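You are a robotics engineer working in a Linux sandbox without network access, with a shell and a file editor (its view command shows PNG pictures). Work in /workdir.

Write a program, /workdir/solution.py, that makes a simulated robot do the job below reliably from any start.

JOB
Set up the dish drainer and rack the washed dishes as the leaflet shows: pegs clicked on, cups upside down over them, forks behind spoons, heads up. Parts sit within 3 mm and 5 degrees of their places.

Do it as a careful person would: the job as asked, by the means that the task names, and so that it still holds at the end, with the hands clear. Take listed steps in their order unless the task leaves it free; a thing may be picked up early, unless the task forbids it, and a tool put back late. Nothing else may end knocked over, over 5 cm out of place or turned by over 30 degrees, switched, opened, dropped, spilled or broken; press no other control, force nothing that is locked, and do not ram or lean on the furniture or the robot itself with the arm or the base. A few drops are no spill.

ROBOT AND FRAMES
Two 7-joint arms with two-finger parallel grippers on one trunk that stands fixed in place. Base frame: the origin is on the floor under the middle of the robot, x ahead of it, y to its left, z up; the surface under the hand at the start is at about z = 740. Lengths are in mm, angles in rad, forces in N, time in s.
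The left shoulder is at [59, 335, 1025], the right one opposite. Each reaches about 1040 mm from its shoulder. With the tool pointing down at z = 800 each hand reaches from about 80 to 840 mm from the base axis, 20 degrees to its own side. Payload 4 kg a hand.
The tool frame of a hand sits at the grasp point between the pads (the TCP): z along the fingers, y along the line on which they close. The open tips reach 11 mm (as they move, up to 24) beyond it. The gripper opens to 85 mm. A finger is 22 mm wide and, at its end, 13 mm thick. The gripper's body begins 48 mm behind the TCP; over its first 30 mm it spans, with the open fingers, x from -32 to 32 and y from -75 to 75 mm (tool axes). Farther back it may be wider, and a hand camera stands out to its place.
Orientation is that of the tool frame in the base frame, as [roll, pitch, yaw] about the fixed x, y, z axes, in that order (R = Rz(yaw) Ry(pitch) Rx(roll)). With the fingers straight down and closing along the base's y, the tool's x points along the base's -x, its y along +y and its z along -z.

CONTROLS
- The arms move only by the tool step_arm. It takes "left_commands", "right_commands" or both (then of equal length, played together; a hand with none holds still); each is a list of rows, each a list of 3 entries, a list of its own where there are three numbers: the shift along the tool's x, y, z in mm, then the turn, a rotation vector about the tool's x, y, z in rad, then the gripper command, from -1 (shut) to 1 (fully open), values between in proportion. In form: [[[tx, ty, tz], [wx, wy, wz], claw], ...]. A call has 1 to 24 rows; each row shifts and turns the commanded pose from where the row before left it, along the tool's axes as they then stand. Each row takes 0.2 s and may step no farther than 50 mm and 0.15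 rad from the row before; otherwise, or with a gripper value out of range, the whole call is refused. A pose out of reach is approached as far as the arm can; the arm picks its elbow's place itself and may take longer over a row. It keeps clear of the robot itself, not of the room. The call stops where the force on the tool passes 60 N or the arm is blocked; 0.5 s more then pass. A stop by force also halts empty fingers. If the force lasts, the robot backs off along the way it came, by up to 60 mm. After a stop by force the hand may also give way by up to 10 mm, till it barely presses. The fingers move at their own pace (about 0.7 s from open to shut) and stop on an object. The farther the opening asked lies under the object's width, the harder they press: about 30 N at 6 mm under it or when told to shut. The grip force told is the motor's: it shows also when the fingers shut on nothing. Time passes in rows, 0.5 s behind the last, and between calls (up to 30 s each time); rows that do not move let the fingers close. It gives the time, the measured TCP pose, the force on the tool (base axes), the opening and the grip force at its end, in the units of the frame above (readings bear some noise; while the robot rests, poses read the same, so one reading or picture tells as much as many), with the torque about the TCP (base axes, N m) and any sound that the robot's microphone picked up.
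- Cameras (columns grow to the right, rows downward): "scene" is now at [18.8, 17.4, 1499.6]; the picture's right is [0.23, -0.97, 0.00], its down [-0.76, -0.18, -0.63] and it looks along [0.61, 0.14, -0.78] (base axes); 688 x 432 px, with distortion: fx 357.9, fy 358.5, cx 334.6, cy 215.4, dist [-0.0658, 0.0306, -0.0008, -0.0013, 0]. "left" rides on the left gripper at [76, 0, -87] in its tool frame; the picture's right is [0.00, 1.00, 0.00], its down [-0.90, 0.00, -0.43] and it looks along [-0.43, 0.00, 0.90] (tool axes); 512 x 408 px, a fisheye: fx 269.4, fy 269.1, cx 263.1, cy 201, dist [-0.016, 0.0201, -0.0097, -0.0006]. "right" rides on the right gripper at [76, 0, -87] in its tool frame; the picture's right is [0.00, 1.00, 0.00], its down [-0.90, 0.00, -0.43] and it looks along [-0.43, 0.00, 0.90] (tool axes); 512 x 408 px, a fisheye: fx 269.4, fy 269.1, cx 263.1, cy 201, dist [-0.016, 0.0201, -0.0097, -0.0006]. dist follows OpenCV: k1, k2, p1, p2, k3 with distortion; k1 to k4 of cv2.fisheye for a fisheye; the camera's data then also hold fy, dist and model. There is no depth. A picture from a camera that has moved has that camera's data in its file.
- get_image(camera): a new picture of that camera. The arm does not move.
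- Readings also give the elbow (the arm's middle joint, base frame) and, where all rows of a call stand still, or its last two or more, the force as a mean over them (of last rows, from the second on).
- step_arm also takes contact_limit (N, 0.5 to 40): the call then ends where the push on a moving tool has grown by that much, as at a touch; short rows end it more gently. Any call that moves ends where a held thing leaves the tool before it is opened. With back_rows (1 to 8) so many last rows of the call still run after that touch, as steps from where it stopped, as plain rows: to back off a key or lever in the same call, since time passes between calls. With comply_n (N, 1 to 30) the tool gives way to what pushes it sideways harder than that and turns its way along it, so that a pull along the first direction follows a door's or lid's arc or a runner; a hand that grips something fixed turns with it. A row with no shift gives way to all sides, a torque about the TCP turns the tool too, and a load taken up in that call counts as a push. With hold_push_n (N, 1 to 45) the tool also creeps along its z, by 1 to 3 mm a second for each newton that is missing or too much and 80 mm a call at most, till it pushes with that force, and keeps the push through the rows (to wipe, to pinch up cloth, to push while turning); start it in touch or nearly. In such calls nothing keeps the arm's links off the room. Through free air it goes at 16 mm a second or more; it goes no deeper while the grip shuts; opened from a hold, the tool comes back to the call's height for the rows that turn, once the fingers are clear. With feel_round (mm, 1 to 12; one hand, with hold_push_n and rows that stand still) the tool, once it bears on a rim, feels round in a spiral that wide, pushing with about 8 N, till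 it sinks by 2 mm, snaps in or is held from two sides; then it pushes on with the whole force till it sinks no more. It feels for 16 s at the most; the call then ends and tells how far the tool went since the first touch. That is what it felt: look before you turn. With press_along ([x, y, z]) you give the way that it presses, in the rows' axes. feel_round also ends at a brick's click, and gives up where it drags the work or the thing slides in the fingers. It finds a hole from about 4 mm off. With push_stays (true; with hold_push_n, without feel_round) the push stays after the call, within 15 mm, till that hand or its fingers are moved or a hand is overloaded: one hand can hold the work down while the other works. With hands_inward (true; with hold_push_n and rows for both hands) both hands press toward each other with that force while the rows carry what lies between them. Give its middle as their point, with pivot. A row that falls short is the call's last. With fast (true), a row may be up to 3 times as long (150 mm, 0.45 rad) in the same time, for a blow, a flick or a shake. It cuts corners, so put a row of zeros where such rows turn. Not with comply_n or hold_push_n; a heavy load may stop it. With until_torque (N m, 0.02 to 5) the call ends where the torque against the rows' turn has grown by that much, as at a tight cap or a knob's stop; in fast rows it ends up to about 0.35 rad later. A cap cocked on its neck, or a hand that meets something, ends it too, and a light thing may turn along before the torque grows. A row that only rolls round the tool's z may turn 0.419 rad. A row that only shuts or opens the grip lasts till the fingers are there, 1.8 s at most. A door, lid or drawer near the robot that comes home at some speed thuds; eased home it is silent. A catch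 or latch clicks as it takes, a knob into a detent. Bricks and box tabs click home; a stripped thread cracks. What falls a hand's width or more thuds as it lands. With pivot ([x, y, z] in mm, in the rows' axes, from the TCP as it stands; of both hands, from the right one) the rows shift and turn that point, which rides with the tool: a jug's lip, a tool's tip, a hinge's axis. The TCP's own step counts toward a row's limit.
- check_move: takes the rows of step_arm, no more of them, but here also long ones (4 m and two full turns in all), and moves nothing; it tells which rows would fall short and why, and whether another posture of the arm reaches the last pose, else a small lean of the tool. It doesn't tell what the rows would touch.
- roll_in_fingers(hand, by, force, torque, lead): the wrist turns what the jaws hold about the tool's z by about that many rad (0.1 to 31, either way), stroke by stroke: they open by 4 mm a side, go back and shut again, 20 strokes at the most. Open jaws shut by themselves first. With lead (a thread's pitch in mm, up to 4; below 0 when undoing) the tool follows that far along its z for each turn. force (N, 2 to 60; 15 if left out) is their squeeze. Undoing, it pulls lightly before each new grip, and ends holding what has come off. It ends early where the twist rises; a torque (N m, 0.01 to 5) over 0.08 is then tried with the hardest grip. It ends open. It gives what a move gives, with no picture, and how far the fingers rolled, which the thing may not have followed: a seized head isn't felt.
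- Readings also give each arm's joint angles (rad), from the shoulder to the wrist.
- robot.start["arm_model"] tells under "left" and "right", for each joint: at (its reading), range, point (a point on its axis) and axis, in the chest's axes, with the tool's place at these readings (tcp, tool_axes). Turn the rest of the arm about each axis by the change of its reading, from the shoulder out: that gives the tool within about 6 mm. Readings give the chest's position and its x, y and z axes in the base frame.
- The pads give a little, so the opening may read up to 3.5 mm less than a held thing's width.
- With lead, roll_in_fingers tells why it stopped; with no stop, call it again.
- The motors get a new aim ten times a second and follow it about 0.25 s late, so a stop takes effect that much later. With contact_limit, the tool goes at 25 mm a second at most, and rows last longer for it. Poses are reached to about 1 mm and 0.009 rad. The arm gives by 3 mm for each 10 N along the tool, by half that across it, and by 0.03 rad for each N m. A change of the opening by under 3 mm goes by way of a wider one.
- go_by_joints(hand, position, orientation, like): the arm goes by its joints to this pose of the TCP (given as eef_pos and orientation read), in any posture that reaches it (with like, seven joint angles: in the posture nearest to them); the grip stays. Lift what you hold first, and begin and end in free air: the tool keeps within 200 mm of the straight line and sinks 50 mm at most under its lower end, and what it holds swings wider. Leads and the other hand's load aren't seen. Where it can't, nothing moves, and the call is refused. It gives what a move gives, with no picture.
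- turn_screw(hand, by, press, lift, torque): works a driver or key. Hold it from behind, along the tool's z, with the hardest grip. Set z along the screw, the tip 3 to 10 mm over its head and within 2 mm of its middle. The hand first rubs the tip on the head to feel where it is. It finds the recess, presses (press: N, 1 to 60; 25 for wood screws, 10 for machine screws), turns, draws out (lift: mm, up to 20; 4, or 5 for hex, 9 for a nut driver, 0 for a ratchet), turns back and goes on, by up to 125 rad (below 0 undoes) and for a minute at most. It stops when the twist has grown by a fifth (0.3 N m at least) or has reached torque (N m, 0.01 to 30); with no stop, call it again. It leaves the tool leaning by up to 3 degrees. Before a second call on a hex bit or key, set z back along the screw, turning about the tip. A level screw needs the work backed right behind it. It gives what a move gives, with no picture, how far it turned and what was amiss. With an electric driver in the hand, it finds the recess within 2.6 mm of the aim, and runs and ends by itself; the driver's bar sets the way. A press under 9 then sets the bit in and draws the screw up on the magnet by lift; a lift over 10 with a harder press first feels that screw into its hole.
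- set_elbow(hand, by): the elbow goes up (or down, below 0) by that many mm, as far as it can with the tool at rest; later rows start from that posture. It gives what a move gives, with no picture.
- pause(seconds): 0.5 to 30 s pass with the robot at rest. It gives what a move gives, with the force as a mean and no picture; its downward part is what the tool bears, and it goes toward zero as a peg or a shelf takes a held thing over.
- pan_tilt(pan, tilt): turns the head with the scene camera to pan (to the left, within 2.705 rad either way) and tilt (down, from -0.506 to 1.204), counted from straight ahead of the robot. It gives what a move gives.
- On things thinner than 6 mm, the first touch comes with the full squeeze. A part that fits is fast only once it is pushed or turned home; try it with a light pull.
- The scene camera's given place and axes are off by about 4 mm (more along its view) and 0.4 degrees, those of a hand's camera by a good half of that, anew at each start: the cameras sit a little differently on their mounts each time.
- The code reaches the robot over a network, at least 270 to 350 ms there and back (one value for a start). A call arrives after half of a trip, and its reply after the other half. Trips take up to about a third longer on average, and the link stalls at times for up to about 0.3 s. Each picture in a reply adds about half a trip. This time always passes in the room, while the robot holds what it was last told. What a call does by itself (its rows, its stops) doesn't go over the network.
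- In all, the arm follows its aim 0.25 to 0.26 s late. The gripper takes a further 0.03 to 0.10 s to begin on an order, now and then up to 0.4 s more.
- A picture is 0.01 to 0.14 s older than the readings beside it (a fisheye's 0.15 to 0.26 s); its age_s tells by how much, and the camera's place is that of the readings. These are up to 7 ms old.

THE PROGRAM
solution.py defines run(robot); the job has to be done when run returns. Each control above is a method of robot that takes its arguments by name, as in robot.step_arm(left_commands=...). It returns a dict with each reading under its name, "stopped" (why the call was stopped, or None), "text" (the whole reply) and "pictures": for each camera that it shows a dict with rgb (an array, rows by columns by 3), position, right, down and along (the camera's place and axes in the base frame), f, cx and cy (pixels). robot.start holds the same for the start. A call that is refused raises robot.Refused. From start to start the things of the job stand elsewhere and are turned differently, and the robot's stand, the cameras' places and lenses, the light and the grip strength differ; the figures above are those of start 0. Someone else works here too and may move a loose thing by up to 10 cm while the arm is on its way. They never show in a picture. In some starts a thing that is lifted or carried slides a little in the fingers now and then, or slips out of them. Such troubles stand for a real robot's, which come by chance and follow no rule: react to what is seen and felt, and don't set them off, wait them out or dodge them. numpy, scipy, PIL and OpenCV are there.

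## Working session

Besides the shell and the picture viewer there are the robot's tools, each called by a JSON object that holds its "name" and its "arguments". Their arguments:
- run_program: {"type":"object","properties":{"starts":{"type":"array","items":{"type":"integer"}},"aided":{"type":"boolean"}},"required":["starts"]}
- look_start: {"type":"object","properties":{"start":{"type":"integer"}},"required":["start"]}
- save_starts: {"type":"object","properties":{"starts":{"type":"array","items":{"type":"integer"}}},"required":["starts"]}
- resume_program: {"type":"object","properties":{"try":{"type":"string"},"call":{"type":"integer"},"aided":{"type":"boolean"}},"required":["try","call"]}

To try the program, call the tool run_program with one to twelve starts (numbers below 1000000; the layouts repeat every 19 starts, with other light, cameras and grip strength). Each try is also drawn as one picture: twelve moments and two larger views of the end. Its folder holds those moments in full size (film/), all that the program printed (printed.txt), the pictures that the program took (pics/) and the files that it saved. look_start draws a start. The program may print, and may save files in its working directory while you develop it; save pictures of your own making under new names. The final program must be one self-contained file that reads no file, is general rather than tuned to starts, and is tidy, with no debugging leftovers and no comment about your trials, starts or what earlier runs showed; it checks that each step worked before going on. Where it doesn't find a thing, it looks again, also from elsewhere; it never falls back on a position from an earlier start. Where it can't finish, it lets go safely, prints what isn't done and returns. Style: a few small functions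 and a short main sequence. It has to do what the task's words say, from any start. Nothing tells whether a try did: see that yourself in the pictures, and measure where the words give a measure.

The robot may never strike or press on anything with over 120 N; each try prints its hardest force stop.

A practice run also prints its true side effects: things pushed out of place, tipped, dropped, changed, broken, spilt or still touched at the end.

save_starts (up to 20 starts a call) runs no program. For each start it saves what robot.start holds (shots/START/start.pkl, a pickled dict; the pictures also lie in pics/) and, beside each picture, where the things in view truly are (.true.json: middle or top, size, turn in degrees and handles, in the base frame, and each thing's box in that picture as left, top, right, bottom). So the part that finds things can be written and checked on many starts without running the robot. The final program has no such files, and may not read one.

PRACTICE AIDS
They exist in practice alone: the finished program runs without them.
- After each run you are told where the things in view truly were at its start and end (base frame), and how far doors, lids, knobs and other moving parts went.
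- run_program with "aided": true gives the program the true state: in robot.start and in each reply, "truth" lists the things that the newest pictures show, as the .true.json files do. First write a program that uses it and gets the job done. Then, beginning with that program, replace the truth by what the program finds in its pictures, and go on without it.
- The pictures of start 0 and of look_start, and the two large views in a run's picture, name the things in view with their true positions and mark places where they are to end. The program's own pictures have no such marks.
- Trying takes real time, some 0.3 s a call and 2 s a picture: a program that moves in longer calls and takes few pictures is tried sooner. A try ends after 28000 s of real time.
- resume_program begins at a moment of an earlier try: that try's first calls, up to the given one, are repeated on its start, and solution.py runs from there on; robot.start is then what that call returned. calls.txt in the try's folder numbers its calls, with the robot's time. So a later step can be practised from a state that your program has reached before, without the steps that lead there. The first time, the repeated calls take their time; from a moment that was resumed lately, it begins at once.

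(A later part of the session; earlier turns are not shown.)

```bash
cd /workdir && cat src/a_geometry.py src/b_models.py
```

```text
"""Sets up the dish drainer and racks the dishes in the order of the leaflet.

Every thing is a small geometric model. The head camera finds the models on the table, the
hand cameras fit them exactly (on the table, in the fingers and in their places), and a planner
picks grasps that are in reach and clear of the other things. Lengths are in mm, angles in degrees
(joints in rad), poses are 4 x 4 matrices in the base frame.
"""
import contextlib
import functools
import itertools
from dataclasses import dataclass, field, replace

import cv2
import numpy as np
from scipy.ndimage import gaussian_filter
from scipy.optimize import least_squares
from scipy.spatial import ConvexHull
from scipy.spatial.transform import Rotation

TABLE = 740.0
inv = np.linalg.inv
norm = np.linalg.norm


class Trouble(Exception):
    """A step did not go as planned."""


# ---------------------------------------------------------------- poses

def shift(x=0.0, y=0.0, z=0.0):
    pose = np.eye(4)
    pose[:3, 3] = x, y, z
    return pose


def twist(vector):
    """The pose of a shift (first three entries) and a rotation vector in degrees (last three)."""
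    pose = shift(*vector[:3])
    pose[:3, :3] = cv2.Rodrigues(np.radians(np.array(vector[3:], float)))[0]
    return pose


def untwist(pose):
    return np.r_[pose[:3, 3], Rotation.from_matrix(pose[:3, :3]).as_rotvec(degrees=True)]


def turn(x=0.0, y=0.0, z=0.0):
    return twist([0, 0, 0, x, y, z])


def moved(pose, points):
    return np.asarray(points, float) @ pose[:3, :3].T + pose[:3, 3]


def gap(first, second):
    """Distance and angle between two poses."""
    vector = untwist(inv(first) @ second)
    return norm(vector[:3]), norm(vector[3:])


def between(first, second, share):
    return first @ twist(share * untwist(inv(first) @ second))


def heading(pose):
    return np.degrees(np.arctan2(-pose[0, 1], pose[1, 1]))


def ramp(values, low, high):
    return np.clip((values - low) / (high - low), 0, 1)


# ---------------------------------------------------------------- shapes

def box(xs, ys, zs):
    return np.array(list(itertools.product(xs, ys, zs)), float)


def ring(radius, z, x=0.0, y=0.0, count=24):
    angles = np.linspace(0, 2 * np.pi, count, endpoint=False)
    return np.c_[x + radius * np.cos(angles), y + radius * np.sin(angles), np.full(count, z)]


def cone(r0, z0, r1, z1, x=0.0, y=0.0):
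    count = 8 if max(r0, r1) < 6 else 20
    return np.r_[ring(r0, z0, x, y, count), ring(r1, z1, x, y, count)]


def loop(points):
    return list(zip(points, np.roll(points, -1, axis=0)))


def rectangle(xs, ys, z):
    return loop([(xs[0], ys[0], z), (xs[1], ys[0], z), (xs[1], ys[1], z), (xs[0], ys[1], z)])


def box_edges(xs, ys, zs):
    uprights = [((x, y, zs[0]), (x, y, zs[1])) for x in xs for y in ys]
    return rectangle(xs, ys, zs[0]) + rectangle(xs, ys, zs[1]) + uprights


class Shape:
    """Convex solids, with what a camera sees of them: straight lines, the flanks of upright cones
    (r0, z0, r1, z1, x, y), and level rims (radius, z, normals) that show where just one normal faces the eye."""

    def __init__(self, solids, lines=(), flanks=(), rims=()):
        self.solids = [np.asarray(solid, float) for solid in solids]
        self.hulls = [ConvexHull(solid) for solid in self.solids]
        self.planes = [np.unique(hull.equations.round(5), axis=0) for hull in self.hulls]
        self.lines, self.flanks, self.rims = lines, flanks, rims
        self.corners = np.concatenate(self.solids)
        self.low, self.high = self.corners.min(0), self.corners.max(0)
        self.middle = (self.low + self.high) / 2
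        self.radius = norm(self.corners - self.middle, axis=1).max()

    def skin(self):
        """Points all over the surface."""
        points = []
        for hull in self.hulls:
            spacing = np.clip(hull.area ** 0.5 / 12, 5, 18)
            for a, b, c in hull.points[hull.simplices]:
                steps = int(max(norm(b - a), norm(c - a), norm(c - b)) / spacing) + 1
                i, j = np.triu_indices(steps + 1)
                points.append(a + np.outer(i, b - a) / steps + np.outer(steps - j, c - a) / steps)
        points = np.concatenate(points)
        return points[np.unique((points / 4).round(), axis=0, return_index=True)[1]]

    def distances(self, points):
        """The distances of the points from the solids, negative inside."""
        return np.min([(points @ planes[:, :3].T + planes[:, 3]).max(1) for planes in self.planes], axis=0)

    def distance(self, points, limit=60.0):
        """The least of the distances, or the limit."""
        points = points[((points > self.low - limit) & (points < self.high + limit)).all(1)]
        return min(limit, self.distances(points).min()) if len(points) else limit

    def hides(self, points, eye, margin):
        """Which of the points lie behind a solid, grown by margin, as seen from the eye."""
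        hidden = np.zeros(len(points), bool)
        for planes in self.planes:
            height = points @ planes[:, :3].T + planes[:, 3] - margin
            rate = (eye - points) @ planes[:, :3].T + 1e-9
            enter = np.where(rate < 0, -height / rate, 0).max(1).clip(0)
            leave = np.where(rate > 0, -height / rate, 1).min(1).clip(None, 0.85)
            hidden |= enter < leave
        return hidden

    def edges(self, eye, spacing):
        """Points on the edges that show from the eye, and the edges' directions there."""
        lines = list(self.lines)
        for r0, z0, r1, z1, x, y in self.flanks:
            slope = (r1 - r0) / (z1 - z0)
            cosine = (r0 + slope * (eye[2] - z0)) / max(np.hypot(eye[0] - x, eye[1] - y), 1e-6)
            for side in (-1, 1) if abs(cosine) < 1 else ():
                angle = np.arctan2(eye[1] - y, eye[0] - x) + side * np.arccos(cosine)
                out = np.array([np.cos(angle), np.sin(angle), 0])
                lines.append([(x, y, z0) + r0 * out, (x, y, z1) + r1 * out])
        for radius, z, normals in self.rims:
            circle = ring(radius, z, count=72)
            facing = np.c_[circle[:, :2] @ eye[:2] / radius - radius, eye[2] - circle[:, 2]] @ np.transpose(normals) > 0
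            lines += list(itertools.compress(loop(circle), facing.sum(1) == 1))
        lines = np.array(lines, float)
        spans = lines[:, 1] - lines[:, 0]
        lengths = norm(spans, axis=1)
        marks = np.arange(spacing / 2, lengths.sum(), spacing)
        index = np.searchsorted(lengths.cumsum(), marks)
        directions = spans[index] / lengths[index, None]
        points = lines[index, 1] - directions * (lengths.cumsum()[index] - marks)[:, None]
        shown = ~self.hides(points, eye, -0.4)
        return points[shown], directions[shown]


class Assembly(Shape):
    """Parts, each a (shape, pose), that move as one."""

    def __init__(self, parts):
        super().__init__([moved(pose, solid) for shape, pose in parts for solid in shape.solids])
        self.parts = parts

    def edges(self, eye, spacing):
        found = [(pose, *shape.edges(moved(inv(pose), eye), spacing)) for shape, pose in self.parts]
        points = np.concatenate([moved(pose, points) for pose, points, _ in found])
        directions = np.concatenate([directions @ pose[:3, :3].T for pose, _, directions in found])
        shown = ~self.hides(points, eye, -0.4)
        return points[shown], directions[shown]


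# ---------------------------------------------------------------- the things
# The drainer's frame has its origin on the table under its middle, x to the back and y to the left.

FLOOR = 8.0
STUDS = [(-66.0, y) for y in (120, 40, -40, -120)]
STUD_TOP = 17.0
RACK_PLACE = shift(48, 74, FLOOR)
HOLDER_PLACE = shift(48, -86, FLOOR)
DOWELS = [(x, y) for x in (-32, 32) for y in (-64, -32, 0, 32, 64)]
CELLS = [(x, y) for x in (13.75, -13.75) for y in (34.3, 0, -34.3)]


def walls(xs, ys, top, thick=3):
    return ([box((x - thick * (x == xs[1]), x + thick * (x == xs[0])), ys, (0, top)) for x in xs]
            + [box(xs, (y - thick * (y == ys[1]), y + thick * (y == ys[0])), (0, top)) for y in ys])


def drainer_shape():
    tall, low = ((14.6, 81.4), (-143.6, -28.4), 23), ((5.5, 90.5), (-2.5, 150.5), 12)
    solids = [box((-110, 110), (-165, 165), (0, FLOOR))] + walls((-110, 110), (-165, 165), 18)
    solids += walls(*tall) + walls(*low) + [cone(4, FLOOR, 4, STUD_TOP, x, y) for x, y in STUDS]
    rim = [((x, -153, 18), (x, 153, 18)) for x in (-110, 110)] + [((-98, y, 18), (98, y, 18)) for y in (-165, 165)]
    studs = [line for x, y in STUDS for line in loop(ring(4, STUD_TOP, x, y))]
    return Shape(solids, rim + studs + rectangle(*tall))


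def leaflet_shape():
    outline = loop([(0, -210, 4), (0, 210, 4), (153, 210, 264), (153, -210, 264)])
    return Shape([np.r_[box((0, 170), (-210, 210), (0,)), box((153, 170), (-210, 210), (264,))]], outline)


def rest_shape():
    rails = [box((x, x + 10), (-127, 127), (0, 14)) for x in (-72, 0)]
    return Shape(rails + [box((-62, 0), (y, y + 10), (0, 10)) for y in (-126, 116)])


def rack_shape():
    bars = [((x - 6, x + 6), (-72, 72), (0, 12)) for x in (-32, 32)]
    bars += [((-26, 26), (y - 6, y + 6), (0, 12)) for y in (-66, 66)]
    dowels = [(2.5, 12, 2.5, 76, x, y) for x, y in DOWELS]
    lines = rectangle((-38, 38), (-72, 72), 12) + rectangle((-26, 26), (-60, 60), 12)
    return Shape([box(*bar) for bar in bars] + [cone(*dowel) for dowel in dowels], lines, dowels)


def holder_shape():
    outside = (-29, 29), (-53, 53), (0, 78)
    mouths = [line for x, y in CELLS for line in rectangle((x - 12.3, x + 12.3), (y - 15.7, y + 15.7), 78)]
    return Shape([box(*outside)], box_edges(*outside) + mouths)


def round_shape(profile, circles=()):
    """A turned shape from its profile of (radius, height); the circles show as edges besides its outline."""
    flanks = [(*low, *high, 0, 0) for low, high in zip(profile, profile[1:])]
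    normals = [(0, -1)] + [(z1 - z0, r0 - r1) for r0, z0, r1, z1, _, _ in flanks] + [(0, 1)]
    rims = [(*corner, normals[i:i + 2]) for i, corner in enumerate(profile)]
    lines = [line for circle in circles for line in loop(ring(*circle, count=72))]
    return Shape([cone(*flank) for flank in flanks], lines, flanks, rims)


def cutlery_shape(head, outline):
    """The handle's end is the origin; z runs up to the head and y across the width."""
    handle = (-4, 4), (-5.7, 5.7), (0, 93)
    neck = [((0, y, 95), (0, y, 113)) for y in (-3, 3)]
    slab = np.r_[[(x, y, z) for x in (-1.5, 1.5) for _, y, z in head]]
    solids = [box(*handle), box((-1.5, 1.5), (-3, 3), (93, 114)), slab]
    return Shape(solids, box_edges(*handle) + neck + outline)


def fork_shape():
    sides = [[(0, s * 3, 113.5), (0, s * 10.5, 120.5), (0, s * 10.5, 128), (0, s * 9.3, 155)] for s in (-1, 1)]
    outline = [line for side in sides for line in zip(side, side[1:])]
    outline += [((0, y + s * 1.4, 129), (0, y + s * 0.7, 155)) for y in (-2.9, 2.9) for s in (-1, 1)]
    return cutlery_shape(sides[0] + sides[1], outline)


def spoon_shape():
    bowl = [(0, 13 * y, 134.5 + 20.5 * z) for y, z, _ in ring(1, 0)]
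    return cutlery_shape(bowl, loop(bowl))


def plate_shape():
    inner, outer = ring(49, 12.5, count=16), ring(64.5, 20.5, count=16)
    sectors = np.stack([inner, outer, np.roll(inner, 1, 0), np.roll(outer, 1, 0)], 1)
    solids = [cone(40, 0, 49, 14)] + [np.r_[sector, sector + (0, 0, 1.5)] for sector in sectors]
    return Shape(solids, rims=[(62, 20.6, [(-1, 1)]), (64.5, 23, [(1, -1)])])


@dataclass(eq=False)
class Kind:
    """A sort of thing. Stances are the ways it stands ready, mishaps the ways it may lie after a fall;
    each is a pose over the table with the range of headings to look for."""
    name: str
    count: int
    colour: str
    shape: Shape
    stances: list
    mishaps: list = field(default_factory=list)


UPRIGHT = np.eye(4)
ROUND, HALF_TURN, FULL_TURN = (0, 1), (-90, 90), (-180, 180)
FLAT = shift(-77.5, 0, 4) @ turn(y=90)
ON_REST = shift(z=14) @ FLAT
DRAINER = Kind('drainer', 1, 'grey', drainer_shape(), [(UPRIGHT, (-48, 49))])
LEAFLET = Kind('leaflet', 1, 'pale', leaflet_shape(), [])
REST = Kind('cutlery rest', 1, 'beech', rest_shape(), [])
PLATE = Kind('plate', 4, 'white', plate_shape(), [(UPRIGHT, ROUND)])
CUP = Kind('cup', 4, 'blue', round_shape([(21.2, 0), (23.2, 2.8), (28.9, 72)], [(21.2, 0), (25.9, 72)]),
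           [(UPRIGHT, ROUND), (shift(z=72) @ turn(x=180), ROUND)], [(shift(-36, 0, 22) @ turn(y=84.8), FULL_TURN)])
HOLDER = Kind('cutlery holder', 1, 'pale', holder_shape(), [(UPRIGHT, HALF_TURN)])
FORK = Kind('fork', 3, 'pale', fork_shape(), [(ON_REST, (-45, 46))], [(FLAT, FULL_TURN)])
SPOON = Kind('spoon', 3, 'pale', spoon_shape(), FORK.stances, FORK.mishaps)
CUTLERY = [FORK, SPOON]
PEG = Kind('peg', 4, 'pale', round_shape([(11, 0), (9.7, 10.7), (8.3, 11), (6.3, 54), (3.1, 60)]),
           [(UPRIGHT, ROUND)], [(shift(-27, 0, 11) @ turn(y=95), FULL_TURN)])
RACK = Kind('plate rack', 1, 'beech', rack_shape(), [(UPRIGHT, HALF_TURN)])
TURNED = [PLATE, CUP, PEG]


@dataclass(eq=False)
class Thing:
    """grain is the size of a pixel in the best picture of the thing."""
    kind: Kind
    pose: np.ndarray
    placed: bool = False
    grain: float = np.inf
    fallen: bool = False

    @property
    def middle(self):
        return moved(self.pose, self.kind.shape.middle)


def finger_tip(opening):
    """How far the finger tips reach beyond the TCP."""
    return np.sqrt(57.15 ** 2 - (opening / 2 - 5.5) ** 2) - 33.0


@functools.lru_cache(maxsize=None)
def hand_shape(opening):
    """The gripper with its camera and wrist in the tool frame, for an opening in whole mm."""
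    tip, half = finger_tip(opening), opening / 2
    knuckle = np.interp(opening, [0, 40, 85], [55, 60, 61]), np.interp(opening, [0, 40, 85], [-63, -73, -87])
    solids = [np.r_[box((-20, 20), (-13, 13), (-48,)), box((-32, 32), (-41, 41), (-78, -95))],
              cone(38, -150, 38, -95), cone(42, -310, 42, -150), box((-57, -35), (-18, 18), (-120, -81)),
              box((35, 98), (-18, 18), (-117, -89)), box((30, 83), (-48, 48), (-173, -147))]
    for side in (-1, 1):
        def plate(width, *corners):
            return [(x, side * y, z) for x in (-width, width) for y, z in corners]
        solids += [plate(11, (half, tip), (half + 9.5, tip), (half + 13, tip - 6), (half + 13, tip - 38),
                         (half, tip - 38)),
                   plate(17, (half + 2, tip - 38), (half + 13, tip - 30), (half + 37, tip - 33),
                         (knuckle[0] + 7, knuckle[1]), (knuckle[0], knuckle[1] - 7), (8, -80))]
    return Shape(solids)
```

```bash
cd /workdir && cat src/c_vision.py
```

```text
# ---------------------------------------------------------------- seeing

PLANAR = np.array([1, 1, 0, 0, 0, 1])
CUBE = 4.0
WORK_AREA = np.mgrid[150:1101:20, -700:801:20, 740:741].reshape(3, -1).T.astype(float)


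def sample(image, pixels):
    pixels = np.asarray(pixels, np.float32)
    return cv2.remap(image, pixels[..., 0], pixels[..., 1], cv2.INTER_LINEAR, borderMode=cv2.BORDER_REPLICATE)


def camera_pose(data):
    return np.r_[np.transpose([data['right'], data['down'], data['along'], data['position']]), [[0, 0, 0, 1]]]


class Picture:
    """A camera's picture with its pose; hand is the (shape, pose) of the gripper that blocks its view."""

    def __init__(self, data, pose, hand=None):
        self.data, self.pose, self.hand = data, pose, hand
        self.size = np.array(data['rgb'].shape[1::-1])
        rgb = cv2.GaussianBlur(data['rgb'].astype(np.float32), (0, 0), 0.7) + 4
        red, green, blue = rgb.transpose(2, 0, 1)
        light = rgb.mean(2)
        warm, yellow = np.log(red / blue), np.log(green / np.sqrt(red * blue))
        wood = self.wood_colour(np.dstack([warm, yellow, light]))
        self.cool, self.yellow, self.light = wood[0] - warm, yellow - wood[1], light / wood[2]
        self.level = cv2.GaussianBlur(light, (0, 0), 3) + 20
        whiteness = np.maximum(np.minimum(red, blue), 0.65 * wood[2])
        self.channels = np.dstack([light, light * self.cool, light * self.yellow.clip(-0.01), whiteness])

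    def wood_colour(self, colours):
        pixels = self.project(WORK_AREA[(np.abs(WORK_AREA[:, :2] - (620, 50)) < (300, 480)).all(1)])
        seen = sample(colours, pixels[self.inside(pixels)][None])[0] if self.inside(pixels).any() else colours[0]
        wood = seen[(seen[:, 0] > 0.4) & (seen[:, 2] > 40)]
        return np.median(wood, axis=0) if len(wood) > 15 else np.array([0.58, 0.05, 110])

    @property
    def eye(self):
        return self.pose[:3, 3]

    def project(self, points, pose=None):
        x, y, z = np.moveaxis(moved(inv(self.pose if pose is None else pose), points), -1, 0)
        k = self.data['dist']
        if self.data['model'] == 'fisheye':
            radius = np.hypot(x, y) + 1e-9
            angle = np.arctan2(radius, z)
            scale = angle * np.polyval([k[3], k[2], k[1], k[0], 1], np.minimum(angle * angle, 1.7)) / radius
            u, v = x * scale, y * scale
        else:
            x, y = x / np.maximum(z, 1), y / np.maximum(z, 1)
            square = np.minimum(x * x + y * y, 2.5)
            scale = np.polyval([k[4], k[1], k[0], 1], square)
            u = x * scale + 2 * k[2] * x * y + k[3] * (square + 2 * x * x)
            v = y * scale + 2 * k[3] * x * y + k[2] * (square + 2 * y * y)
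        return np.stack([u * self.data['f'] + self.data['cx'], v * self.data['fy'] + self.data['cy']], -1)

    def point_at(self, pixel, near):
        """The point at the height of near that shows at the pixel."""
        point = np.array(near, float)
        for _ in range(3):
            at, *steps = self.project(point + [[0, 0, 0], [1, 0, 0], [0, 1, 0]])
            point[:2] += np.linalg.lstsq((steps - at).T, pixel - at, rcond=None)[0]
        return point

    def inside(self, pixels, border=4):
        within = ((pixels > border) & (pixels < self.size - 1 - border)).all(-1)
        if self.data['model'] == 'fisheye':
            within &= norm(pixels - (self.data['cx'], self.data['cy']), axis=-1) < 0.98 * self.data['f']
        return within

    def pixel_size(self, point):
        return norm(point - self.eye) / self.data['f']

    def colour_map(self, colour):
        """How well each pixel, from 0 to 1, has the colour of a kind of thing."""
        if colour == 'beech':
            return ramp(self.yellow, 0.006, 0.022)
        foreign = ramp(self.cool, 0.12, 0.3)
        grey = ramp(self.cool, 0.6, 0.65) * ramp(-self.light, -1.6, -1.35)
        return {'foreign': foreign,
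                'grey': grey * ramp(-self.cool, -0.9, -0.8) * ramp(self.light, 0.3, 0.5),
                'pale': foreign * (1 - grey) * ramp(self.light, 0.4, 0.6) * ramp(-self.cool, -0.9, -0.75),
                'white': foreign * ramp(self.light, 1.0, 1.4),
                'blue': np.maximum(ramp(self.cool, 0.75, 0.9), 0.8 * foreign * ramp(-self.light, -1.0, -0.8))
                * ramp(self.light, 0.25, 0.4)}[colour]

    @functools.lru_cache(maxsize=4)
    def contrast(self, colour):
        """The channels in which the edges of a thing of that colour stand out."""
        return self.channels * np.float32({'beech': [1, 0.7, 9, 0], 'white': [0, 0, 0, 1.3]}.get(colour, [0.7, 1, 0, 0]))

    @functools.lru_cache(maxsize=4)
    def gradients(self, colour):
        smooth = cv2.GaussianBlur(self.contrast(colour), (0, 0), 1.2)
        dy, dx = (part / self.level[..., None] for part in np.gradient(smooth, axis=(0, 1)))
        return np.dstack([(dx * dx).sum(2), 2 * (dx * dy).sum(2), (dy * dy).sum(2)])

    def edginess(self, points, normals, colour):
        """For each row of points: how well they lie on edges that run across the normals."""
        tensor, (nx, ny) = sample(self.gradients(colour), self.project(points)), normals.T
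        slope = np.sqrt((tensor * np.c_[nx * nx, nx * ny, ny * ny]).sum(2).clip(0))
        return (slope / (slope + 0.06)).mean(1)

    def silhouette(self, shape, pose):
        mask = np.zeros(self.size[::-1], np.uint8)
        corners = moved(pose, shape.corners)
        pixels = np.c_[self.project(corners).clip(-2000, 2000) * 16, (corners - self.eye) @ self.pose[:3, 2]].astype(np.int32)
        for solid in np.split(pixels, np.cumsum([len(solid) for solid in shape.solids])[:-1]):
            if solid[:, 2].min() > 0:
                cv2.fillConvexPoly(mask, cv2.convexHull(solid[:, :2].copy()), 1, shift=4)
        return mask

    def outline(self, shape, pose, others=(), spacing=2.5):
        """The model's edge points in view, their normals in the picture, and the share that is in view."""
        size = self.pixel_size(moved(pose, shape.middle))
        points, directions = shape.edges(moved(inv(pose), self.eye), spacing * size)
        points, directions = moved(pose, points), directions @ pose[:3, :3].T
        pixels = self.project(points)
        shown = self.inside(pixels)
        for other, where in [(thing.kind.shape, thing.pose) for thing in others]:
            towards, to_other = moved(pose, shape.middle) - self.eye, moved(where, other.middle) - self.eye
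            nearest = towards * np.clip(to_other @ towards / (towards @ towards), 0, 1)
            if norm(to_other - nearest) < other.radius + shape.radius:
                shown &= ~other.hides(moved(inv(where), points), moved(inv(where), self.eye), -0.4)
        if self.hand:
            shown &= ~self.hand[0].hides(moved(inv(self.hand[1]), points), moved(inv(self.hand[1]), self.eye), 1.5)
        tangents = self.project(points + directions) - pixels
        shown &= norm(tangents, axis=1) * size > 0.2
        normals = tangents[:, ::-1] * (1, -1) / (norm(tangents, axis=1, keepdims=True) + 1e-9)
        return points[shown], normals[shown], shown.mean() if len(shown) else 0.0

    def nearest_edges(self, pixels, normals, colour, reach):
        """How far along its normal each pixel lies from an edge, and how distinct that edge is."""
        steps = np.arange(-reach - 1, reach + 1.1, 0.5)
        profile = sample(self.contrast(colour), pixels[:, None] + steps[:, None] * normals[:, None])
        slope = norm(profile[:, 2:] - profile[:, :-2], axis=2) / sample(self.level, pixels[:, None])
        left, centre, right = slope[:, :-2], slope[:, 1:-1], slope[:, 2:]
        merit = np.sqrt(centre) * ((centre >= left) & (centre >= right)) * np.exp(-(steps[2:-2] / reach) ** 2)
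        best = np.arange(len(pixels)), merit.argmax(1)
        fine = 0.25 * (left - right)[best] / np.minimum((left + right - 2 * centre)[best], -1e-6)
        return steps[2:-2][best[1]] + fine.clip(-0.5, 0.5), ramp(centre[best], 0.025, 0.07) * (merit[best] > 0)


@dataclass
class Fit:
    pose: np.ndarray
    match: float
    in_view: float


def nudged(pose, frame, vector):
    return frame @ twist(vector) @ inv(frame) @ pose


def search(picture, kind, start, frame, spans, others):
    """The pose on a grid around start (spans along and about the frame's axes) that lies best on edges."""
    points, normals, _ = picture.outline(kind.shape, start, others, 4)
    if len(points) < 8:
        return start
    keep = np.linspace(0, len(points) - 1, min(len(points), 140)).astype(int)
    local = moved(inv(frame), points[keep])
    step = 1.6 * picture.pixel_size(points.mean(0))
    steps = np.r_[[step] * 3, [np.degrees(step / norm(local, axis=1).mean())] * 3]
    axes = [np.linspace(-span, span, 2 * int(min(span / size + 0.6, 14)) + 1) if span > size / 2 else [0.0]
            for span, size in zip(spans, steps)]
    offsets = np.array(list(itertools.product(*axes[:3])))
    best = -1, None
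    for angles in itertools.product(*axes[3:]):
        places = moved(frame, moved(turn(*angles), local) + offsets[:, None])
        distance = norm(np.c_[offsets, np.tile(angles, (len(offsets), 1))] / np.maximum(spans, 1e-6), axis=1)
        scores = picture.edginess(places, normals[keep], kind.colour) - 0.015 * distance ** 2
        if scores.max() > best[0]:
            best = scores.max(), np.r_[offsets[scores.argmax()], angles]
    return nudged(start, frame, best[1])


def edge_misses(picture, kind, points, normals, frame, reach):
    """The points' distances from edges, how distinct these are, and how the distances change as the frame moves."""
    pixels = picture.project(points)
    rates = [((picture.project(moved(nudged(np.eye(4), frame, 0.1 * axis), points)) - pixels) * normals).sum(1) * 10
             for axis in np.eye(6)]
    return *picture.nearest_edges(pixels, normals, kind.colour, reach), np.transpose(rates)


def refine(pictures, kind, pose, frame, slack, others):
    """Pulls the model onto the nearest edges; slack tells how freely it moves in each of the frame's axes."""
    total, stiffness = np.zeros(6), 1 / np.maximum(slack, 1e-4) ** 2
    for reach in (4, 3, 2, 2, 1.5, 1.5):
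        outlines = [picture.outline(kind.shape, pose, others) for picture in pictures]
        misses = [edge_misses(picture, kind, points, normals, frame, reach)
                  for picture, (points, normals, _) in zip(pictures, outlines) if len(points) >= 8]
        if not misses:
            return Fit(pose, 0.0, 0.0)
        offsets, strength, rates = map(np.concatenate, zip(*misses))
        step = np.zeros(6)
        for _ in range(4):
            weights = min(1, 20 * len(misses) / len(rates)) * strength / (1 + ((offsets - rates @ step) / (0.3 * reach)) ** 2)
            step = np.linalg.solve(rates.T * weights @ rates + np.diag(stiffness),
                                   rates.T * weights @ offsets - stiffness * total)
        total += step
        pose = nudged(pose, frame, step)
    match = (strength * ramp(-np.abs(offsets), -1.5, -0.8)).mean()
    return Fit(pose, match, np.mean([in_view for _, _, in_view in outlines]))


def track(picture, kind, pose, frame, spans, others):
    """Fits a thing that is expected at the pose, but may have moved within the spans."""
    stayed = refine([picture], kind, pose, frame, spans / 40, others)
    start = search(picture, kind, pose, frame, spans * (spans > 1), others)
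    slid = refine([picture], kind, start, frame, spans / 3, others)
    better = slid.match > stayed.match + 0.12 and slid.match * slid.in_view > stayed.match * stayed.in_view
    return slid if better else stayed


def is_round(kind, pose):
    return kind in TURNED and abs(pose[2, 2]) > 0.95


def fit_standing(picture, kind, start, others, reach=12, angle=5):
    """Fits a thing that rests on a level surface."""
    frame = shift(*moved(start, kind.shape.middle))
    spans = PLANAR * np.repeat([reach, 0 if is_round(kind, start) else angle], 3)
    return refine([picture], kind, search(picture, kind, start, frame, spans, others), frame, spans, others)


def blobs(picture, kind, stances, wanted, unwanted):
    """Poses at which the kind's silhouette covers wanted pixels, with few unwanted ones round it."""
    found = []
    for (stance, headings), (x, y) in itertools.product(stances, WORK_AREA[(WORK_AREA[:, :2] % 120 < 20).all(1), :2]):
        middle = moved(stance, kind.shape.middle)
        centre = np.array([x, y, TABLE]) + middle
        half = int(min(80 / picture.pixel_size(centre), 150))
        u, v = picture.project(centre).round().astype(int)
        window = wanted[max(v - half, 0):max(v + half, 0), max(u - half, 0):max(u + half, 0)]
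        if window.sum() * picture.pixel_size(centre) ** 2 < 0.3 * kind.shape.radius ** 2:
            continue
        for yaw in np.arange(*headings, np.clip(900 // kind.shape.radius, 6, 20)):
            pose = shift(*centre) @ turn(z=yaw) @ shift(*-middle) @ stance
            scores = cover_scores(picture.silhouette(kind.shape, pose), wanted, unwanted, half)
            peaks = (scores > 0.3) & (scores == cv2.dilate(scores, np.ones((5, 5))))
            found += [(scores[row, column], pose, centre, (column - half, row - half))
                      for row, column in zip(*np.nonzero(peaks))]
    for _, pose, centre, offset in sorted(found, key=lambda item: -item[0]):
        yield shift(*(picture.point_at(picture.project(centre) + offset, centre) - centre)) @ pose


def cover_scores(mask, wanted, unwanted, half=0):
    """How well the mask covers a blob, for all shifts by up to half pixels."""
    around = cv2.dilate(mask, np.ones((7, 7), np.uint8))
    u, v, width, height = cv2.boundingRect(around)
    if mask.sum() < 12:
        return np.zeros((2 * half + 1, 2 * half + 1), np.float32)
    scores = 0
    for image, kernel, sign in ((wanted, mask, 1), (unwanted, around - mask, -1)):
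        kernel = kernel[v:v + height, u:u + width].astype(np.float32)
        patch = cv2.getRectSubPix(image, (width + 2 * half, height + 2 * half), (u + (width - 1) / 2, v + (height - 1) / 2))
        scores = scores + sign * cv2.matchTemplate(patch, kernel / max(kernel.sum(), 1), cv2.TM_CCORR)
    return scores


def overlap(first, second):
    points = moved(inv(first.pose) @ second.pose, second.kind.shape.skin)
    return first.kind.shape.distance(points) < -3.5 and not (first.kind is HOLDER and second.kind in CUTLERY)


def missing(group, things):
    return sum(kind.count for kind in group) - sum(thing.kind in group for thing in things)


def find_things(picture, kinds, things, mishaps=False):
    """Adds to things those of the kinds that are missing from it and show in the picture."""
    for group in kinds:
        colour = group[0].colour
        wanted = picture.colour_map(colour)
        unwanted = picture.colour_map(colour if colour == 'beech' else 'foreign')

        def explain(thing):
            unexplained = 1 - cv2.dilate(picture.silhouette(thing.kind.shape, thing.pose), np.ones((3, 3)))
            unwanted[:] *= unexplained
            if thing.kind is not DRAINER:
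                wanted[:] *= unexplained
            elif colour == 'blue':
                wanted[:] *= np.maximum(unexplained, picture.cool > 0.8)

        if not missing(group, things):
            continue
        for thing in things:
            explain(thing)
        lead, tried = group[0], []
        for pose in blobs(picture, lead, lead.stances + lead.mishaps * mishaps, wanted, unwanted):
            if not missing(group, things) or len(tried) > 12 * len(group):
                break
            if any(gap(pose, old)[0] < 12 and gap(pose, old)[1] < 20 for old in tried):
                continue
            if cover_scores(picture.silhouette(lead.shape, pose), wanted, unwanted).item() < 0.3:
                continue
            tried.append(pose)
            fits = [(fit_standing(picture, kind, pose, things, 8, 6), kind) for kind in group]
            fit, kind = max(fits, key=lambda item: item[0].match)
            thing = Thing(kind, fit.pose)
            if fit.match > 0.5 and fit.in_view > 0.4 and not any(overlap(old, thing) for old in things):
                things.append(thing)
                explain(thing)


def coloured_space(pictures, colour, things, origin):
    """For a block of cubes over the table: how well each shows the colour, not from known things, in all pictures."""
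    points = np.moveaxis(np.mgrid[:100, :100, :40], 0, -1) * CUBE + origin
    space = np.ones(points.shape[:3])
    for picture in pictures:
        image = picture.colour_map(colour)
        for shape, pose in [(thing.kind.shape, thing.pose) for thing in things if thing.kind is not DRAINER] + [picture.hand]:
            image[cv2.dilate(picture.silhouette(shape, pose), np.ones((3, 3))) > 0] = 0.3
        pixels = picture.project(points).reshape(100, -1, 2)
        shown = np.where(picture.inside(pixels), sample(cv2.GaussianBlur(image, (0, 0), 1.2), pixels), 0.3)
        space *= 0.1 + 0.9 * shown.reshape(space.shape)
    return space ** (1.5 / len(pictures))


def climb(poses, points, score, sizes):
    """Moves each pose at random, by steps of the given sizes, wherever that raises the score of its points."""
    random, middle = np.random.default_rng(0), points.mean(0)
    radius, best = norm(points - middle, axis=1).mean(), np.full(len(poses), -np.inf)
    for size in np.r_[0, sizes]:
        trials, steps = poses.copy(), size * random.normal(size=(2, len(poses), 3))
        trials[:, :3, :3] = Rotation.from_rotvec(steps[0] / radius).as_matrix() @ poses[:, :3, :3]
        trials[:, :3, 3] += (poses - trials)[:, :3, :3] @ middle + steps[1]
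        scores = score(points @ trials[:, :3, :3].transpose(0, 2, 1) + trials[:, None, :3, 3])
        poses, best = np.where((scores > best)[:, None, None], trials, poses), np.maximum(scores, best)
    return poses[np.argsort(-best)]


def rough_poses(pictures, kind, point, things):
    """Different poses, round the point and turned any way, in which the kind just fills a space that has its colour."""
    origin, shape = np.array([point[0] - 50 * CUBE, point[1] - 50 * CUBE, TABLE]), kind.shape
    space, random = coloured_space(pictures, kind.colour, things, origin), np.random.default_rng(0)
    floored, around = np.pad(space, ((0, 0), (0, 0), (2, 0))), random.uniform(shape.low - 9, shape.high + 9, (9000, 3))
    points = np.r_[random.choice(shape.skin, 100), random.choice(around[np.abs(shape.distances(around) - 7) < 2], 100)]
    weights = np.repeat([1, -0.8], 100)

    def filling(places):
        index = ((places - origin) / CUBE + (0.5, 0.5, 2.5)).astype(int).clip(0, np.array(floored.shape) - 1)
        return floored[index[..., 0], index[..., 1], index[..., 2]] @ weights

    odds = ((space - gaussian_filter(space, shape.radius / 3 / CUBE, mode='nearest')).clip(0) ** 3).ravel() + 1e-9
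    seeds = origin + CUBE * np.transpose(np.unravel_index(random.choice(space.size, 15000, p=odds / odds.sum()), space.shape))
    poses = np.tile(np.eye(4), (len(seeds), 1, 1))
    poses[:, :3, :3] = Rotation.random(len(seeds), 0).as_matrix()
    poses[:, :3, 3] = seeds - np.einsum('nij,nj->ni', poses[:, :3, :3], random.choice(shape.skin, len(seeds)))
    poses = climb(climb(poses, points, filling, [])[:400], points, filling, np.geomspace(shape.radius / 8, 0.7, 200))
    found, ends = [], np.outer([shape.low[2], shape.high[2]], (0, 0, 1))
    for pose in poses:
        if not any(norm(moved(pose, ends) - moved(old, ends), axis=1).max() < 8 + shape.radius / 10 and
                   (kind in TURNED or abs(pose[:3, 1] @ old[:3, 1]) > 0.9) for old in found):
            found.append(pose)
            yield pose


def settled(kind, pose):
    """The pose rolled level about the thing's own axis, and put exactly into a stance that it is nearly in."""
    if kind in TURNED + CUTLERY:
        pose = pose @ turn(z=np.degrees(np.arctan2(-pose[2, 1], -pose[2, 0])))
    middle = shift(*kind.shape.middle)
    for stance, _ in kind.stances + kind.mishaps:
        guess = turn(z=heading(pose) - heading(stance)) @ stance
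        guess = shift(*(pose @ middle - guess @ middle)[:2, 3], TABLE) @ guess
        distance, angle = gap(guess @ middle, pose @ middle)
        if distance < 2 and angle < 4:
            return guess
    return pose


def fit_freely(pictures, kind, pose, others):
    """Fits a thing in all its six freedoms to pictures from several sides."""
    pose = settled(kind, pose)
    views = [(picture, *picture.outline(kind.shape, pose, others, 7)[:2]) for picture in pictures]
    views = [view for view in views if len(view[1]) > 4]

    def edginess(places):
        parts = np.split(places, np.cumsum([len(points) for _, points, _ in views]), axis=1)
        return sum(picture.edginess(part, normals, kind.colour) for (picture, _, normals), part in zip(views, parts))

    if len(views) < 2:
        return Fit(pose, 0.0, 0.0)
    points = moved(inv(pose), np.concatenate([points for _, points, _ in views]))
    pose = settled(kind, climb(np.tile(pose, (30, 1, 1)), points, edginess, np.geomspace(3, 0.5, 40))[0])
    return refine(pictures, kind, pose, shift(*moved(pose, kind.shape.middle)), np.full(6, 10), others)


def find_fallen(pictures, kinds, point, things):
    """The thing of one of the kinds that rests round the point in whatever way, or None."""
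    def merit(item):
        return item[0].match * item[0].in_view ** 0.3

    rough = itertools.islice(rough_poses(pictures, kinds[0], point, things), 12)
    fits = sorted([(fit_freely(pictures, kind, pose, things), kind) for pose in rough for kind in kinds], key=merit)
    fits += [(fit_freely(pictures, kind, fit.pose, things), kind) for fit, _ in fits[-4:] for kind in kinds]
    for fit, kind in sorted(fits, key=merit, reverse=True):
        thing = Thing(kind, settled(kind, fit.pose), grain=1.0, fallen=True)
        if fit.match > 0.6 and fit.in_view > 0.3 and -3.5 < clearance([(kind.shape, thing.pose)], things) < 5:
            return thing
    return None


def find_leaflet(picture, drainer):
    """The leaflet stands behind the drainer."""
    start = shift(*drainer.pose[:3, 3]) @ shift(210, 40)
    start = search(picture, LEAFLET, start, start, PLANAR * np.repeat([95, 18], 3), [])
    return fit_standing(picture, LEAFLET, start, [], 12, 3)


def stud_spot(picture, point):
    """The middle of the bright stud top that shows near the point, or None."""
    pixel, half = picture.project(point), int(9 / picture.pixel_size(point)) + 2
    for _ in range(2):
        if not picture.inside(pixel, half + 1):
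            return None
        u, v = np.mgrid[-half:half + 1, -half:half + 1] + pixel.round().astype(int)[:, None, None]
        patch = picture.data['rgb'][v, u].mean(2)
        floor = np.median(patch)
        if patch.max() < 1.35 * floor:
            return None
        weights = ramp((patch - floor) / (patch.max() - floor), 0.5, 0.8)
        pixel = np.array([np.average(u, weights=weights), np.average(v, weights=weights)])
    return pixel if patch.min() > 0.45 * floor else None


def stud_spots(picture, drainer):
    """Pairs of a stud's top in the drainer's frame and its pixel."""
    pose = fit_standing(picture, DRAINER, drainer.pose, [], 25, 3).pose
    tops = [np.array([x, y, STUD_TOP]) for x, y in STUDS]
    spots = [(top, stud_spot(picture, moved(pose, top))) for top in tops]
    return [(top, pixel) for top, pixel in spots if pixel is not None]
```

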